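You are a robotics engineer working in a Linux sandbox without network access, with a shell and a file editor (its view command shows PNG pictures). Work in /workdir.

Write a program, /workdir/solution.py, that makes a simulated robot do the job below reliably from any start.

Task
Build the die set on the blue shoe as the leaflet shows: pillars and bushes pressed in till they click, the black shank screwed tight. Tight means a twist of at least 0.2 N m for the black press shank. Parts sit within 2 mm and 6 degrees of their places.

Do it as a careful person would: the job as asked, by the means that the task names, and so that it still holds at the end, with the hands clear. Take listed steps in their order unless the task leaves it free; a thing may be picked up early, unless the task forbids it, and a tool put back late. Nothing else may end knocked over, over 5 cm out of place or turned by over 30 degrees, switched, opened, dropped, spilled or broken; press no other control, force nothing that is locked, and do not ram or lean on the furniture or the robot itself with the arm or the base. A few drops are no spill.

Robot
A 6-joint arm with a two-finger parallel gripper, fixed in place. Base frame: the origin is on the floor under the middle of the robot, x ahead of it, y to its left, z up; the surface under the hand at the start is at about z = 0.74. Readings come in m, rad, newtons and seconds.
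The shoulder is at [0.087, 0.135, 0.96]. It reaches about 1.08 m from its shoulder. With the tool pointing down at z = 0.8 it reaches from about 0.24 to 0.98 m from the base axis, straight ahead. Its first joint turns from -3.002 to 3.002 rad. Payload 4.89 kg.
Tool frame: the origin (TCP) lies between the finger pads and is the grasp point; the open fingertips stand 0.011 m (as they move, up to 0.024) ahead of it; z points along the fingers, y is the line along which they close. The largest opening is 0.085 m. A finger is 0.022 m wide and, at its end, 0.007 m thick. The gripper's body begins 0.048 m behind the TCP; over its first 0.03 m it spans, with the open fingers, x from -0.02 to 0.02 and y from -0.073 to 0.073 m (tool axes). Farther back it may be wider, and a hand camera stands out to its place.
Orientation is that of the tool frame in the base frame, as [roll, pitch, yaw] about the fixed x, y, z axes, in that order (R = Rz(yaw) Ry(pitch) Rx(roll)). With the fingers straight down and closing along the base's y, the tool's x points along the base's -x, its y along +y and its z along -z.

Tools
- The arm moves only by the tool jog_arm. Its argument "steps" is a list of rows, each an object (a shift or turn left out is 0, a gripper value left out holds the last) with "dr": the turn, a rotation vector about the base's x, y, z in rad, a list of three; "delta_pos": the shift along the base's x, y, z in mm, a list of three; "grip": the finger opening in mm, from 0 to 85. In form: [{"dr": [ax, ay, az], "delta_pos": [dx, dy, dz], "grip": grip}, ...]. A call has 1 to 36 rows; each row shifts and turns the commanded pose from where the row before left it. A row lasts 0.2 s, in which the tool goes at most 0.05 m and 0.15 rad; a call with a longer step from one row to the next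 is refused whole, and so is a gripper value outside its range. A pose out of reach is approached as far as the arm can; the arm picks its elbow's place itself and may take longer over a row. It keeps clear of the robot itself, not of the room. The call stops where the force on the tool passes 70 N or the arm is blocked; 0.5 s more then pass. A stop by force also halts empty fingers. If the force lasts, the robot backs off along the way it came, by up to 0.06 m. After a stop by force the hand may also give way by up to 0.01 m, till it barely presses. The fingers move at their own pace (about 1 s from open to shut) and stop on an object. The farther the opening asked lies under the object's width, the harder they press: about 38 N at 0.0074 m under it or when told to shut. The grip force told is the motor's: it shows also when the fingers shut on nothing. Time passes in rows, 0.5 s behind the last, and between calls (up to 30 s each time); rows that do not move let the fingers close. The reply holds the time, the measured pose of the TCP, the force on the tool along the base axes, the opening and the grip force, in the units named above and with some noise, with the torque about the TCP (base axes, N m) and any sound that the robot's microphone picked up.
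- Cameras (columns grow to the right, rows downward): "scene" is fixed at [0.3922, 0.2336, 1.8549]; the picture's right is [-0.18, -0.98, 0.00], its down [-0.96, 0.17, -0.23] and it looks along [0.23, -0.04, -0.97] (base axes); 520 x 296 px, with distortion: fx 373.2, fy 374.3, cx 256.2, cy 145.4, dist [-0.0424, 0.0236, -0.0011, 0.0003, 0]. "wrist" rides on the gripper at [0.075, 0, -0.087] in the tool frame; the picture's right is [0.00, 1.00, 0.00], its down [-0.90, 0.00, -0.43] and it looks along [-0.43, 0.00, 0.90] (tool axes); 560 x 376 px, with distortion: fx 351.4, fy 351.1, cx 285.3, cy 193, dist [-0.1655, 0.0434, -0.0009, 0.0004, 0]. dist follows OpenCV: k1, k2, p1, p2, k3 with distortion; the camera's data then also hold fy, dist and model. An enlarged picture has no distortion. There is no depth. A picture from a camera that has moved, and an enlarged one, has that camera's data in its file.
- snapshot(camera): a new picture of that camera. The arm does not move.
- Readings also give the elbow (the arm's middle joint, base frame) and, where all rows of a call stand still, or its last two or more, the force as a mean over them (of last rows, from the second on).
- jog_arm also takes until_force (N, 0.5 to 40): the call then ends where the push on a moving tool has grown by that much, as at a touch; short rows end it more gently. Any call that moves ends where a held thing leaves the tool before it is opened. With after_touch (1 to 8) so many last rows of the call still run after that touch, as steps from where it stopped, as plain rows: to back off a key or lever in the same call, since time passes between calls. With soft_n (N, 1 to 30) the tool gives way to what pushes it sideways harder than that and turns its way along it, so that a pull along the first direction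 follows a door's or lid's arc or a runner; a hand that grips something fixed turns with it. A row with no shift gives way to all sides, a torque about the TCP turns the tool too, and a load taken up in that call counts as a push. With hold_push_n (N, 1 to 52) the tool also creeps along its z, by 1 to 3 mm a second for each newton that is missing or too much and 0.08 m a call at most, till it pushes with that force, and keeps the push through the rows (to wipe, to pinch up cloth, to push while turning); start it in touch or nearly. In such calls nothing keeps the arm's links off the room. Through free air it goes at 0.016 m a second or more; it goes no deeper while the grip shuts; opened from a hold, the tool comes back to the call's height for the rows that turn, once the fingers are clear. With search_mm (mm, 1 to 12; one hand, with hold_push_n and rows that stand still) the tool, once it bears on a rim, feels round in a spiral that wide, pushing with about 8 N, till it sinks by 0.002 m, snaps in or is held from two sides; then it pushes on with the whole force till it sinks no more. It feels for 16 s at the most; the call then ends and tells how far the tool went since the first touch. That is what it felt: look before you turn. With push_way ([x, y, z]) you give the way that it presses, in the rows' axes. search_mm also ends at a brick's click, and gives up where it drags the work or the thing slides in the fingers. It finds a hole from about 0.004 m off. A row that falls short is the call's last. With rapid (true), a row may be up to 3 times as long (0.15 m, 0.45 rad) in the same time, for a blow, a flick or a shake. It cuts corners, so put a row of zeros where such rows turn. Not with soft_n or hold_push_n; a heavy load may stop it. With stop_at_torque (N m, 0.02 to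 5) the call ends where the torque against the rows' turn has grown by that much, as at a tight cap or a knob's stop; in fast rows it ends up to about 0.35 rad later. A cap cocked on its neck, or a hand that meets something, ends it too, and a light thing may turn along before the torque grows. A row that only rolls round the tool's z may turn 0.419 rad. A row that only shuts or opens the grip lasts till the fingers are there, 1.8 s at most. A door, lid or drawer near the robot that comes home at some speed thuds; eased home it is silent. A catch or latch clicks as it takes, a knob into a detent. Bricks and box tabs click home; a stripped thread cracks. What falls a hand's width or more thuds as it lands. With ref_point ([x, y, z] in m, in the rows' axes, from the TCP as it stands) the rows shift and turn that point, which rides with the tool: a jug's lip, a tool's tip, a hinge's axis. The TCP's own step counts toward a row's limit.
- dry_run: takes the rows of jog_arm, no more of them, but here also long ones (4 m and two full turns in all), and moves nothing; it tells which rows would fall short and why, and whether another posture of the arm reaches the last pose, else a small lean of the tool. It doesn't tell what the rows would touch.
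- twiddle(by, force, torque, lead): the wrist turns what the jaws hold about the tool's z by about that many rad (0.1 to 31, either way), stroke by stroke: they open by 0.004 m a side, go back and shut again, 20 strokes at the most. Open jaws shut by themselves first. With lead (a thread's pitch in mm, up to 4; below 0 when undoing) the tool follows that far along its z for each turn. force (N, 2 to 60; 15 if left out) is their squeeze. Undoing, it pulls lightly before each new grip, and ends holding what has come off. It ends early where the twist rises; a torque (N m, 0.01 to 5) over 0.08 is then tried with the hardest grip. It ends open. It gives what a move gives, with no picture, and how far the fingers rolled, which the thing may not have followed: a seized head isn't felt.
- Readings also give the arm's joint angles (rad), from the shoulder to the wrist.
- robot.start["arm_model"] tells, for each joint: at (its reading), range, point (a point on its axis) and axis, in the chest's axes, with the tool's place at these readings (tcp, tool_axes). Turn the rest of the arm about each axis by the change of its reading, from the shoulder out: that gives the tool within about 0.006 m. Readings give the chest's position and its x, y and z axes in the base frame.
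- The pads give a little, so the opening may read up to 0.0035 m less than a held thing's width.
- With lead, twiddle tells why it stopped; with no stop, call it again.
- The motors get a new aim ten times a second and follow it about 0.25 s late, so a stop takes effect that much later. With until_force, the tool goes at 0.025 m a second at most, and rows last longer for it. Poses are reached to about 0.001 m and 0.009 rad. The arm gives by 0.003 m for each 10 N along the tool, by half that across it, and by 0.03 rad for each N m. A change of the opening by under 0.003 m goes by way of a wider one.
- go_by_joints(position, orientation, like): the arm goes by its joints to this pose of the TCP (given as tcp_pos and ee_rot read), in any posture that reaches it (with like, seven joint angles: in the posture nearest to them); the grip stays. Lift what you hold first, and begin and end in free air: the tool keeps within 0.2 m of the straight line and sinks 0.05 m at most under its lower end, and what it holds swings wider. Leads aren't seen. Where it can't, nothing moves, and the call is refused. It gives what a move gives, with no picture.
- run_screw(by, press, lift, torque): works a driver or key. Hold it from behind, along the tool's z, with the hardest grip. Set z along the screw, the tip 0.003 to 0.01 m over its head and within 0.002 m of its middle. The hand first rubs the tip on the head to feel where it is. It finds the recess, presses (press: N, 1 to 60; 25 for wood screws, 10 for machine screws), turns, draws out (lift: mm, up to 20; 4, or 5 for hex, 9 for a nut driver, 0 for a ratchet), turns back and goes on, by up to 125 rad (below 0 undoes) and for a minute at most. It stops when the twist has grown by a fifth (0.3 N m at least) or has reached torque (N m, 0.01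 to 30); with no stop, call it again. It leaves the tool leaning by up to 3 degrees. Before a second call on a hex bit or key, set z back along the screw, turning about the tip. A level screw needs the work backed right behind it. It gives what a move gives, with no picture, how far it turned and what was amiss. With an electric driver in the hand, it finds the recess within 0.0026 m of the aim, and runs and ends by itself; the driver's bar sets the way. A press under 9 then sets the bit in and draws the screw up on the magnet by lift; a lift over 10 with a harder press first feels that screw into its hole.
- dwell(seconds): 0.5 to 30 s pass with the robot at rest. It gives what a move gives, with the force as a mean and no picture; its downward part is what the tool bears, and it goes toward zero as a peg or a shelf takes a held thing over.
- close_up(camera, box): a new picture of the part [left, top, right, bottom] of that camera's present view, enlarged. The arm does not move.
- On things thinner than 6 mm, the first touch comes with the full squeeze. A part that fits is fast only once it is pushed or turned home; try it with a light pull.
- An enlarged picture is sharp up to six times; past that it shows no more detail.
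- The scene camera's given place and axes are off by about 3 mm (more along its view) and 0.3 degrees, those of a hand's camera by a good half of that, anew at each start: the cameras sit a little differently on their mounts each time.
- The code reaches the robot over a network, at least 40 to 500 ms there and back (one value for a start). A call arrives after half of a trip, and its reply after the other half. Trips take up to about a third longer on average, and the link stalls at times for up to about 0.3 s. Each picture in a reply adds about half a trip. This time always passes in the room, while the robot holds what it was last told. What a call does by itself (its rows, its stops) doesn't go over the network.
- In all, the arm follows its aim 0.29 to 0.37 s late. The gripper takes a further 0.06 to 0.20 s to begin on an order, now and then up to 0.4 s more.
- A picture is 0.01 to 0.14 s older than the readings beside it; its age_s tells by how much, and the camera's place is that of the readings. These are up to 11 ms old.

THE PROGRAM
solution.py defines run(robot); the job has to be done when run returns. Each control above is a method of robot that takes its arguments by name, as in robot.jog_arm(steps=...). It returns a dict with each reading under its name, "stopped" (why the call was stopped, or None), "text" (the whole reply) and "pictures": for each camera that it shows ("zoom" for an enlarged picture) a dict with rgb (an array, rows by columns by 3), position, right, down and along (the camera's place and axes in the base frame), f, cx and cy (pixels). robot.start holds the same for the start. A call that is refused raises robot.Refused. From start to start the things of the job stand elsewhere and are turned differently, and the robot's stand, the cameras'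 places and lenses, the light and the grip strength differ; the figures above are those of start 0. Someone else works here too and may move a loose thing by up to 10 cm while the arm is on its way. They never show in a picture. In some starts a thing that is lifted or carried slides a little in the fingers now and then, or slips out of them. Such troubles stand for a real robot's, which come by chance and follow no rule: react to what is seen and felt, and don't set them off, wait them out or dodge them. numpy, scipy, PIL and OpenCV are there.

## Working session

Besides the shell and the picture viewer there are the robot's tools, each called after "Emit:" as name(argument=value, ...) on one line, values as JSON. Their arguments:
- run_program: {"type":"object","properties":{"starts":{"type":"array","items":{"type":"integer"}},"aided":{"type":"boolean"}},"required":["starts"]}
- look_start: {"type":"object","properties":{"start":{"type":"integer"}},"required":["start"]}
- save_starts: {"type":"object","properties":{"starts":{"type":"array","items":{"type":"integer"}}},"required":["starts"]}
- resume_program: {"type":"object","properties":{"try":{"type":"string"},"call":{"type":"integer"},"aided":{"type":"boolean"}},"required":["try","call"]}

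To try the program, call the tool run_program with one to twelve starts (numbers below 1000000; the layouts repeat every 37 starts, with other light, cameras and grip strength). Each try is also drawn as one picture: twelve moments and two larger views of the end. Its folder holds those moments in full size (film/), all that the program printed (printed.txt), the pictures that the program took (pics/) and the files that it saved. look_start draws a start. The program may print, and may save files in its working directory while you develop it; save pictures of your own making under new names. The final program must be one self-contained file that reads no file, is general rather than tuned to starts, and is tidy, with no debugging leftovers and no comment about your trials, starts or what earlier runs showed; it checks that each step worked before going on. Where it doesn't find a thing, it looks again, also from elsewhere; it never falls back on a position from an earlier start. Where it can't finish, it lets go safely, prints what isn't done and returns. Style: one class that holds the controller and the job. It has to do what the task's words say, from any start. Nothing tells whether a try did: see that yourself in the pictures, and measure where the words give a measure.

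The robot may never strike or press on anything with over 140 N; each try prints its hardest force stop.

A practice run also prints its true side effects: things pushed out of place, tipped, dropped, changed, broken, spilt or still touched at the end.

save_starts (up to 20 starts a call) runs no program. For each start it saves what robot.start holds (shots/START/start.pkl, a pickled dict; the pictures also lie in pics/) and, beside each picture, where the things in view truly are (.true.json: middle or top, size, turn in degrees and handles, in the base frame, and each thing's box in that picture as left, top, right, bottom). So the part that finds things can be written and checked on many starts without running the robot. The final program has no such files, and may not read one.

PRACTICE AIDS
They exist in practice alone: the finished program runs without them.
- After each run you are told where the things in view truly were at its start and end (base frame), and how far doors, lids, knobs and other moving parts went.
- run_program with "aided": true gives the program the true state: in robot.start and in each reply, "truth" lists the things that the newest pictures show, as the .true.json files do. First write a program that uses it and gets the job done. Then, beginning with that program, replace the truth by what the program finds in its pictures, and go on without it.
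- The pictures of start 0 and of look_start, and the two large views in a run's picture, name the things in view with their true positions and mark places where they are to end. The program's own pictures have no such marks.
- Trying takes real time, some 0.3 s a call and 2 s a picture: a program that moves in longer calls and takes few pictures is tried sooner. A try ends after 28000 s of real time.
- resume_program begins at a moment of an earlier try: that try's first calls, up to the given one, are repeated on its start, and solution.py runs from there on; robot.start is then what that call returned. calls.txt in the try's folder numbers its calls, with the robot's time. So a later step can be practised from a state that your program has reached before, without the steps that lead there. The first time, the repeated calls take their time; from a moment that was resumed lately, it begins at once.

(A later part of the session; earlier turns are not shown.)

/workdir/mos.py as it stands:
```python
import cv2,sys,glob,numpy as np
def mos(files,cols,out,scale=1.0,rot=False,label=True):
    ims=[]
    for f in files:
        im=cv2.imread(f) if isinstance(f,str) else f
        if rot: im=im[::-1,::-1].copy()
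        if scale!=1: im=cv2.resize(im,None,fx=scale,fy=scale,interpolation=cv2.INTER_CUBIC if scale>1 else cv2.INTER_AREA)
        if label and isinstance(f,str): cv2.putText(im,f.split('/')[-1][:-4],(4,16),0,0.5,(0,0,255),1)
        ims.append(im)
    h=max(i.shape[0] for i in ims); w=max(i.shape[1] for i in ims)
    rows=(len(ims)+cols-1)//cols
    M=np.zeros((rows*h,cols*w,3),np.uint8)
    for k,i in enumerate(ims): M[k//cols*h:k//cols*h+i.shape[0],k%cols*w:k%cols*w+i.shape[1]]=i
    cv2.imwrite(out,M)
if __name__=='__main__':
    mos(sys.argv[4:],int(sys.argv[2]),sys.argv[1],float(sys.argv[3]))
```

View /workdir/v/a.png

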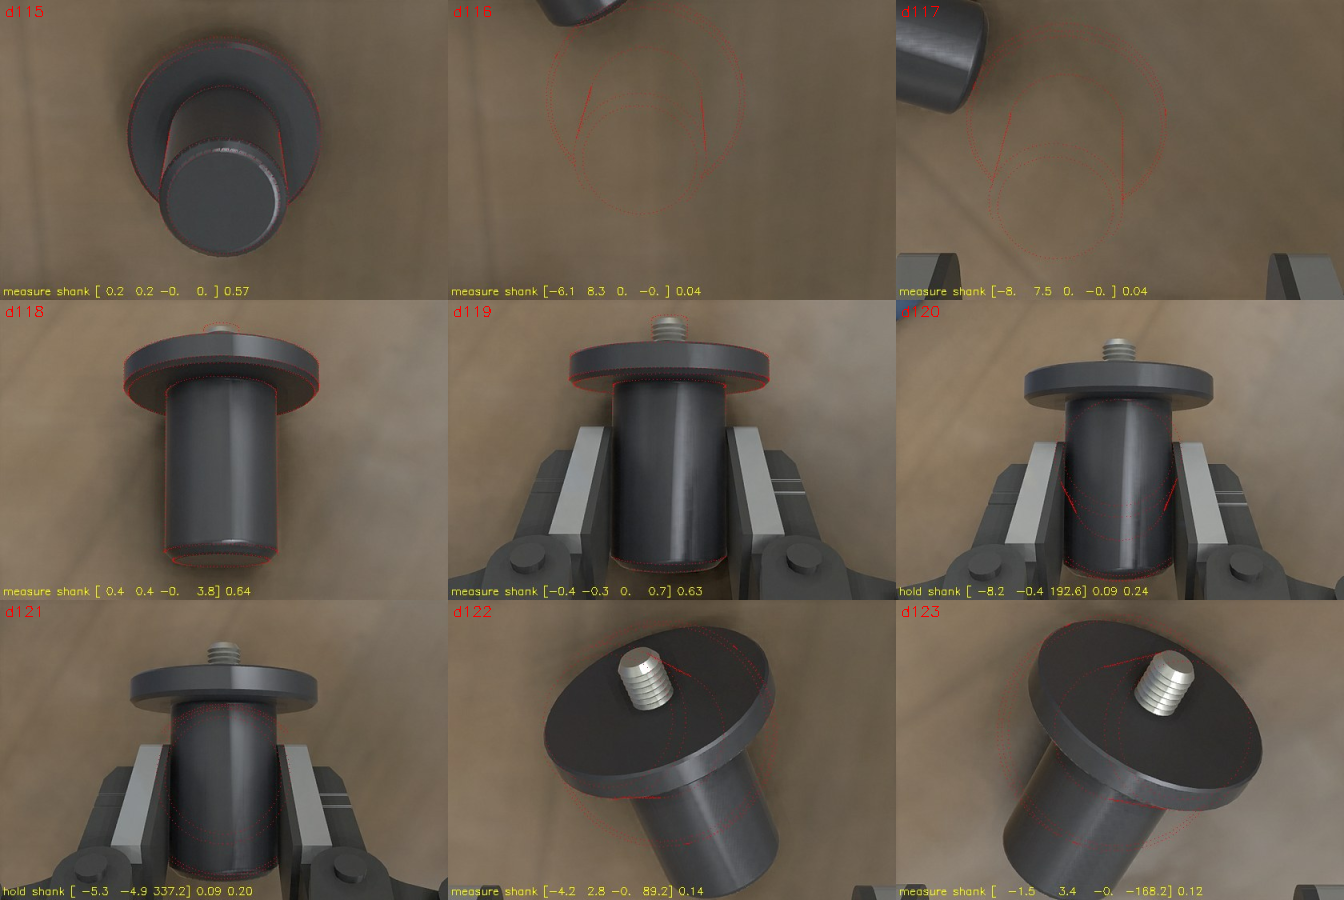

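```bash
cd /workdir && for s in 5 8; do ./lg 010_start$s 700 | awk '/grasp top/{f=1} f' | grep -E "heard|twiddled|shank|SETB|slot \[.*(812|820)|pushed|above" | grep -v -E "grasp|measure" | tail -22; echo; done; ./lg 010_start8 400 | grep -B7 -A12 "hindered" | cut -c1-330
```

```text
 728.0 c76 slot [647.  -65.7 812. ] short 0.00 
 728.0 c76 above [647.4 -66.5 859.1] [-0.3 -0.6 -5.6] [0.0, 0.02, 0.0] open 50.2 30.50 
 734.5 c76 pushed [647.5 -65.6 811.4] [-2.2  0.9  7.3] [-0.03, 0.18, 0.07] open 50.2 31.20 
 770.2 c78 above [633.7 -70.6 832.4] [-0.6  0.6  0.5] [0.01, 0.03, 0.01] open 12.5 30.70 
 775.9 c78 pushed [633.8 -71.1 788.2] [-3.9  1.3 12.5] [0.04, -0.09, 0.01] open 12.5 31.20 
 821.5 c81 above [660.2 -60.5 832.9] [-0.1 -0.5  0.2] [-0.01, 0.02, -0.03] open 13.0 30.70 
 827.2 c81 pushed [660.4 -60.2 787.6] [-2.5  1.1 12.6] [-0.08, 0.09, -0.01] open 13.0 31.30 
 858.5 c83 hold shank [-0.   0.  -0.9] 0.59 0.59 d121
 864.5 c84 hold shank [-0.2  0.4  8.4] 0.55 0.55 d123
 870.9 c84 slot [647.  -65.7 820.5] short 0.00 
 870.9 c84 above [647.  -66.5 833.5] [ 0.3 -0.2 -1.8] [0.02, 0.04, -0.02] open 24.8 31.00 
 875.0 c84 pushed [647.3 -66.2 825.4] [-2.   1.1  5.6] [-0.05, 0.01, -0.04] open 24.8 31.30 
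 943.2 c84 twiddled [645.4 -66.  823.1] [ 0.1  0.  -0.1] [0.0, 0.01, 0.0] open 37.8 0.00 fingers rolled: 18.326 strokes: 7 
 994.7 c84 twiddled [646.8 -65.4 821.5] [ 0.1  0.1 -0. ] [-0.02, -0.01, -0.01] open 37.8 0.00 fingers rolled: 7.487 strokes: 5 stopped: the twist at the wrist rose to the torque asked for 
 999.4 c84 seated shank [ 0.3  0.1 -0.6 -0. ] 0.58 d124

 698.1 c77 slot [762.1  74.1 812. ] short 0.00 
 698.1 c77 above [763.3  74.4 859.1] [-0.7  0.3 -4.7] [0.0, 0.0, -0.02] open 49.9 32.10 
 699.6 c77 lowered [762.9  74.1 851.2] [-0.5  0.6 -5.1] [0.0, 0.03, 0.0] open 49.9 31.80 heard: pop stopped in row 5: TOUCH 
 701.9 c77 pushed [763.   74.3 821.5] [-1.8  1.4 -3.6] [0.05, 0.13, 0.02] open 49.9 31.40 
 706.4 c77 pushed [763.   74.4 811.6] [-2.5  0.1  7.6] [0.01, 0.19, 0.0] open 49.9 31.90 
 738.4 c81 above [748.7  73.6 833.4] [-0.3  0.7 -0.8] [-0.02, -0.03, -0.02] open 12.4 31.90 
 743.9 c81 pushed [748.5  73.4 788.2] [-2.9  0.  12.3] [-0.04, 0.16, -0.01] open 12.4 31.70 
 788.6 c84 above [776.6  75.8 832.4] [ 0.2  0.9 -0.8] [-0.03, 0.0, 0.01] open 12.7 32.20 
 794.1 c84 pushed [776.2  76.3 787.4] [-1.8  0.7 12.4] [0.02, 0.16, 0.01] open 12.7 32.10 
 826.1 c85 hold shank [-0.1  0.1  0.9] 0.61 0.61 d119
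 831.2 c86 hold shank [-0.3  0.4  4.4] 0.53 0.54 d121
 837.0 c86 slot [762.4  74.9 820.5] short 0.00 
 837.0 c86 above [762.   73.9 832.4] [ 0.   0.3 -2. ] [0.01, 0.02, 0.01] open 24.7 31.90 
 840.8 c86 pushed [762.4  74.6 825.2] [-1.5  0.9  5.3] [0.15, 0.0, 0.01] open 24.7 31.60 
 909.1 c86 twiddled [759.3  73.8 823.7] [-0.3 -0.1 -0.8] [0.02, -0.03, -0.02] open 38.0 0.00 fingers rolled: 18.326 strokes: 7 
 957.3 c86 twiddled [763.1  73.3 822.6] [ 0.1 -0.1 -0.2] [0.02, 0.03, -0.01] open 38.0 0.10 fingers rolled: 6.65 strokes: 5 stopped: the twist at the wrist rose to the torque asked for 
 961.6 c87 seated shank [-0.1  0.1 -0.9 -0. ] 0.63 d122

 353.0 c45 grasp stripper 0.05 [ 0.  20.8  0. ] 0.06 
 356.2 c45 measure stripper [-0.   0.7 -0.   0.2] 0.68 d056
 356.2 c45 grasp stripper 0.00 [ 0.  20.8  0. ] 0.06 
 366.5 c45 gripped [650.7 295.1 764.1] [-0.1 -0.3  0.2] [-0.1, 0.01, 0.03] open 50.0 31.50 
 366.5 c46 measure stripper [ 0.3  0.4 -0.   2.1] 0.62 d057
 366.5 c46 ref [-0.6  0.6  0.8] 0.60 hold [ 0.9 21.  -1.7] 
 368.6 c46 hold stripper [-0.1  0.3 -5. ] 0.62 0.63 d058
 370.8 c46 hindered [665.1 243.1 887.2] [-0.1 -0.4  0.3] [0.0, -0.02, 0.0] open 0.2 19.70 stopped in row 7: the held thing left the tool; the commanded pose is now the measured one 
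 370.8 c46 SETBACK the arm was stopped on its way 
 406.5 c50   found stripper [651.1 294.6 740. ] 0.00 0.72 
 406.5 c53 MISSING [] 
 406.5 c53 grasp stripper 0.04 [ 0.  20.8  0. ] 0.06 
 417.5 c54 measure stripper [ 0.2  0.5 -0.   2.1] 0.63 d059
 417.5 c54 grasp stripper 0.00 [ 0.  20.8  0. ] 0.06 
 427.3 c54 gripped [651.  295.6 764.3] [-0.  -0.   0.4] [-0.09, -0.01, 0.07] open 49.6 31.50 
 427.3 c54 measure stripper [ 0.3 -0.6  0.   0.2] 0.62 d060
 427.3 c54 ref [ 0.2 -0.3  8.5] 0.62 hold [-1.4 21.3 -2.7] 
 430.3 c54 SETBACK the stripper has slipped out of the fingers 
 473.6 c59   found stripper [652.2 294.1 740. ] 0.00 0.71 
 473.6 c64 MISSING [] 
```

```bash
cd /workdir && ./lg 010_start6 400 | grep -v other| awk '/grasp die/{f=1} f' | cut -c1-300 | head -90
```

```text
 230.2 c38 grasp die 0.04 [ 0.  20.8  0. ] 0.06 
 233.0 c38 measure die [ 0.2 -0.2 -0.   0.7] 0.62 d034
 233.0 c38 grasp die 0.02 [ 0.  20.8  0. ] 0.06 
 240.7 c38 gripped [690.6 251.6 763.8] [-0.5 -0.1  0.4] [0.11, 0.01, 0.0] open 50.1 36.50 
 240.7 c39 measure die [ 0.5  0.  -0.  -1.1] 0.60 d035
 240.7 c39 ref [-0.2  0.3 -2.2] 0.61 hold [-0.  20.8  1.7] 
 243.7 c39 SETBACK the die has slipped out of the fingers 
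 282.2 c43   found die [691.5 250.5 740. ] 0.00 0.62 
 282.2 c47 MISSING [] 
 282.2 c47 grasp die 0.06 [ 0.  20.8  0. ] 0.06 
 294.9 c47 measure die [ 0.4 -0.1 -0.  -0.5] 0.61 d036
 294.9 c48 grasp die 0.02 [ 0.  20.8  0. ] 0.06 
 302.4 c48 gripped [691.3 250.6 764. ] [-0.3 -0.3  1.7] [0.14, -0.08, -0.08] open 49.8 36.90 
 302.4 c48 measure die [-0.1 -0.2 -0.   0.7] 0.55 d037
 302.4 c48 ref [-0.2  0.4 -3.4] 0.56 hold [-0.5 20.8  2.6] 
 304.6 c48 hold die [-0.  -0.   1.1] 0.58 0.58 d038
 308.2 c48 measure shoe [ 0.1  0.2 -0.   4. ] 0.74 d039
 310.9 c49 SLID die [-0.   2.5  2.8] 0.24 0.65 d040
 316.5 c49 slot [582.3  63.5 762. ] short 0.00 
 316.5 c49 above [583.   63.4 797.1] [ 0.2  1.1 -4.9] [0.02, -0.03, 0.01] open 49.8 36.20 
 319.3 c49 lowered [581.7  62.7 761.8] [ 0.3  0.4 -0.1] [0.06, 0.08, 0.03] open 49.8 36.50 
 321.6 c49 pushed [581.7  62.7 761.8] [-2.2  0.7  8.9] [-0.2, 0.2, 0.08] open 49.8 35.90 
 321.6 c49 hold die [-0.2 -0.1  9.7] 0.65 0.66 d041
 324.6 c49 released [582.5  63.2 761.7] [ 0.2 -0.  -0.5] [0.01, 0.01, -0.01] open 64.4 0.10 
 327.2 c49 seated die [ 0.5 -0.6 -0.3  3.7] 0.68 d042
 327.2 c49 grasp insert 0.08 [ 0.  24.2  0. ] 0.03 
 330.6 c49 measure insert [-0.1 -0.6  0.  -0. ] 0.58 d043
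 330.6 c50 grasp insert 0.06 [ 0.  24.2  0. ] 0.03 
 338.6 c50 gripped [ 663.6 -139.4  772.6] [-0.  -0.1  0.3] [-0.01, -0.02, -0.01] open 16.1 36.80 
 338.6 c50 measure insert [ 0.7  0.4  0.  -0. ] 0.55 d044
 338.6 c50 ref [ 0.1 -0.1 -7.3] 0.57 hold [ 0.  25.   3.5] 
 340.7 c50 hold insert [ 0.1 -0.   0.5] 0.50 0.51 d045
 344.8 c50 hindered [591.7 -13.2 864. ] [-0.3 -0.4 -1. ] [-0.06, -0.01, -0.04] open 0.0 29.90 heard: thud stopped in row 13: the held thing left the tool; the commanded pose is now the measured one 
 344.8 c50 SETBACK the arm was stopped on its way 
 346.4 c51 grasp insert 0.00 [ 0.  24.2  0. ] 0.03 
 350.2 c51 measure insert [-0.  -0.1  0.  -0. ] 0.62 d046
 350.2 c51 grasp insert 0.00 [ 0.  24.2  0. ] 0.03 
 358.2 c51 gripped [ 539.6 -509.4  772.6] [-0.1 -0.   0.4] [0.01, 0.0, 0.0] open 15.9 36.80 
 358.2 c51 measure insert [ 0. -0.  0. -0.] 0.54 d047
 358.2 c51 ref [ 0.  -0.   5.7] 0.55 hold [ 0.1 25.  -4.2] 
 360.3 c52 hold insert [-0.1  0.1 -3.5] 0.57 0.58 d048
 364.9 c52 measure shoe [0.1 0.1 0.  2.7] 0.70 d049
 368.3 c53 hold insert [ 0.1 -0.1  0.2] 0.58 0.58 d050
 374.2 c53 slot [595.4  58.6 762. ] short 6.74 
 374.2 c53 above [595.3  59.  778.7] [ 0.7 -0.2 -0.9] [-0.02, -0.04, 0.01] open 15.9 36.50 
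 375.7 c53 lowered [595.5  58.4 767.6] [-1.5 -0.7  3.6] [-0.02, 0.01, 0.02] open 15.9 36.90 
 378.1 c53 pushed [595.5  58.4 767.5] [-3.5  0.7 13.1] [-0.07, 0.01, -0.03] open 15.9 36.50 
 378.1 c53 hold insert [ 0.4 -0.5  8.9] 0.54 0.55 d051
 381.3 c53 released [595.7  58.4 767.5] [-0.1  0.   0.4] [0.02, -0.01, 0.01] open 29.6 0.10 
 390.9 c53 touch [596.8  59.1 799.7] [-4.7  0.6 16.9] [0.02, 0.12, 0.05] open 0.0 26.80 
 390.9 c53 pressed -0.22 False 
 393.7 c54 seated insert [-0.  -0.1  1.3 -0. ] 0.64 d052
 435.7 c58   found insert [ 664.7 -267.1  748. ] 90.00 0.50 
 435.7 c62 MISSING [] 
 435.7 c63 grasp insert 100.00 None None 
 445.7 c63 measure insert [   0.1    0.2   -0.  -176.2] 0.22 d053
 448.3 c63 measure insert [  0.3   0.4  -0.  -33.3] 0.15 d054
 448.3 c63 SETBACK the insert is not where it was seen 
 488.1 c68   found insert [ 778.9 -670.7  748. ] 90.00 0.51 
 488.1 c72 MISSING [] 
 488.1 c72 grasp insert 100.00 None None 
 499.5 c72 measure insert [   5.9    4.8   -0.  -783.7] 0.14 d055
 502.4 c72 measure insert [  3.3  -2.4  -0.  212.8] 0.30 d056
 502.4 c72 SETBACK the insert is not where it was seen 
 547.7 c77   found insert [ 650.5 -193.6  748. ] 90.00 0.43 
 547.7 c81 MISSING [] 
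 547.7 c82 grasp insert 100.00 None None 
 558.9 c82 measure insert [ 2.2 -0.  -0.  51. ] 0.23 d057
 561.6 c82 measure insert [   3.6    0.4   -0.  -204.1] 0.14 d058
 561.6 c82 SETBACK the insert is not where it was seen 
 600.9 c87   found insert [ 684.7 -199.1  748. ] 90.00 0.46 
 600.9 c90 MISSING [] 
 600.9 c91 grasp insert 100.00 None None 
 611.0 c91 measure insert [-0.  -0.1  0.  10.6] 0.16 d059
 613.6 c91 measure insert [-0.5 -0.1 -0.  -5.8] 0.18 d060
 613.6 c91 SETBACK the insert is not where it was seen 
 661.2 c96   found insert [ 778.9 -670.8  748. ] 90.00 0.42 
 661.2 c100 MISSING [] 
 661.2 c100 grasp insert 100.00 None None 
 671.6 c100 measure insert [   5.1    4.     0.  -489.8] 0.20 d061
 674.7 c101 measure insert [  2.9  -2.1   0.  193.3] 0.29 d062
 674.7 c101 SETBACK the insert is not where it was seen 
 714.0 c105   found insert [624.2 -49.6 740. ] 0.00 0.41 
 714.0 c109 MISSING [] 
 714.0 c109 grasp insert 0.07 [ 0.  24.2  0. ] 0.03 
 723.8 c109 measure insert [ 0.6 -1.5 -0.   0. ] 0.11 d063
 726.2 c109 measure insert [ 1.2 -1.5 -0.   0. ] 0.17 d064
 726.2 c109 SETBACK the insert is not where it was seen 
 772.5 c114   found insert [1001.2 -198.6  740. ] 0.00 0.40 
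 772.5 c118 MISSING [] 
```

```bash
cd /workdir && python3 mos.py v/a.png 3 0.8 runs/010_start6/d{053,055,057,063,064,040}.jpg; ls runs/010_start6/pics | wc -l;  ls runs/010_start6/pics | tail -5; python3 - <<'E'
import cv2
a=cv2.imread('/workdir/v/a.png'); m=cv2.imread('/workdir/runs/010_start6/map1.png'); m2=cv2.imread('/workdir/runs/010_start6/map3.png')
import numpy as np
m=np.hstack([m,m2]); m=cv2.resize(m,(a.shape[1],int(m.shape[0]*a.shape[1]/m.shape[1])),interpolation=cv2.INTER_AREA)
cv2.imwrite('/workdir/v/a.png',np.vstack([a,m]))
E
```

```text
470
615_wrist.png
617_zoom.json
617_zoom.png
619_zoom.json
619_zoom.png
```

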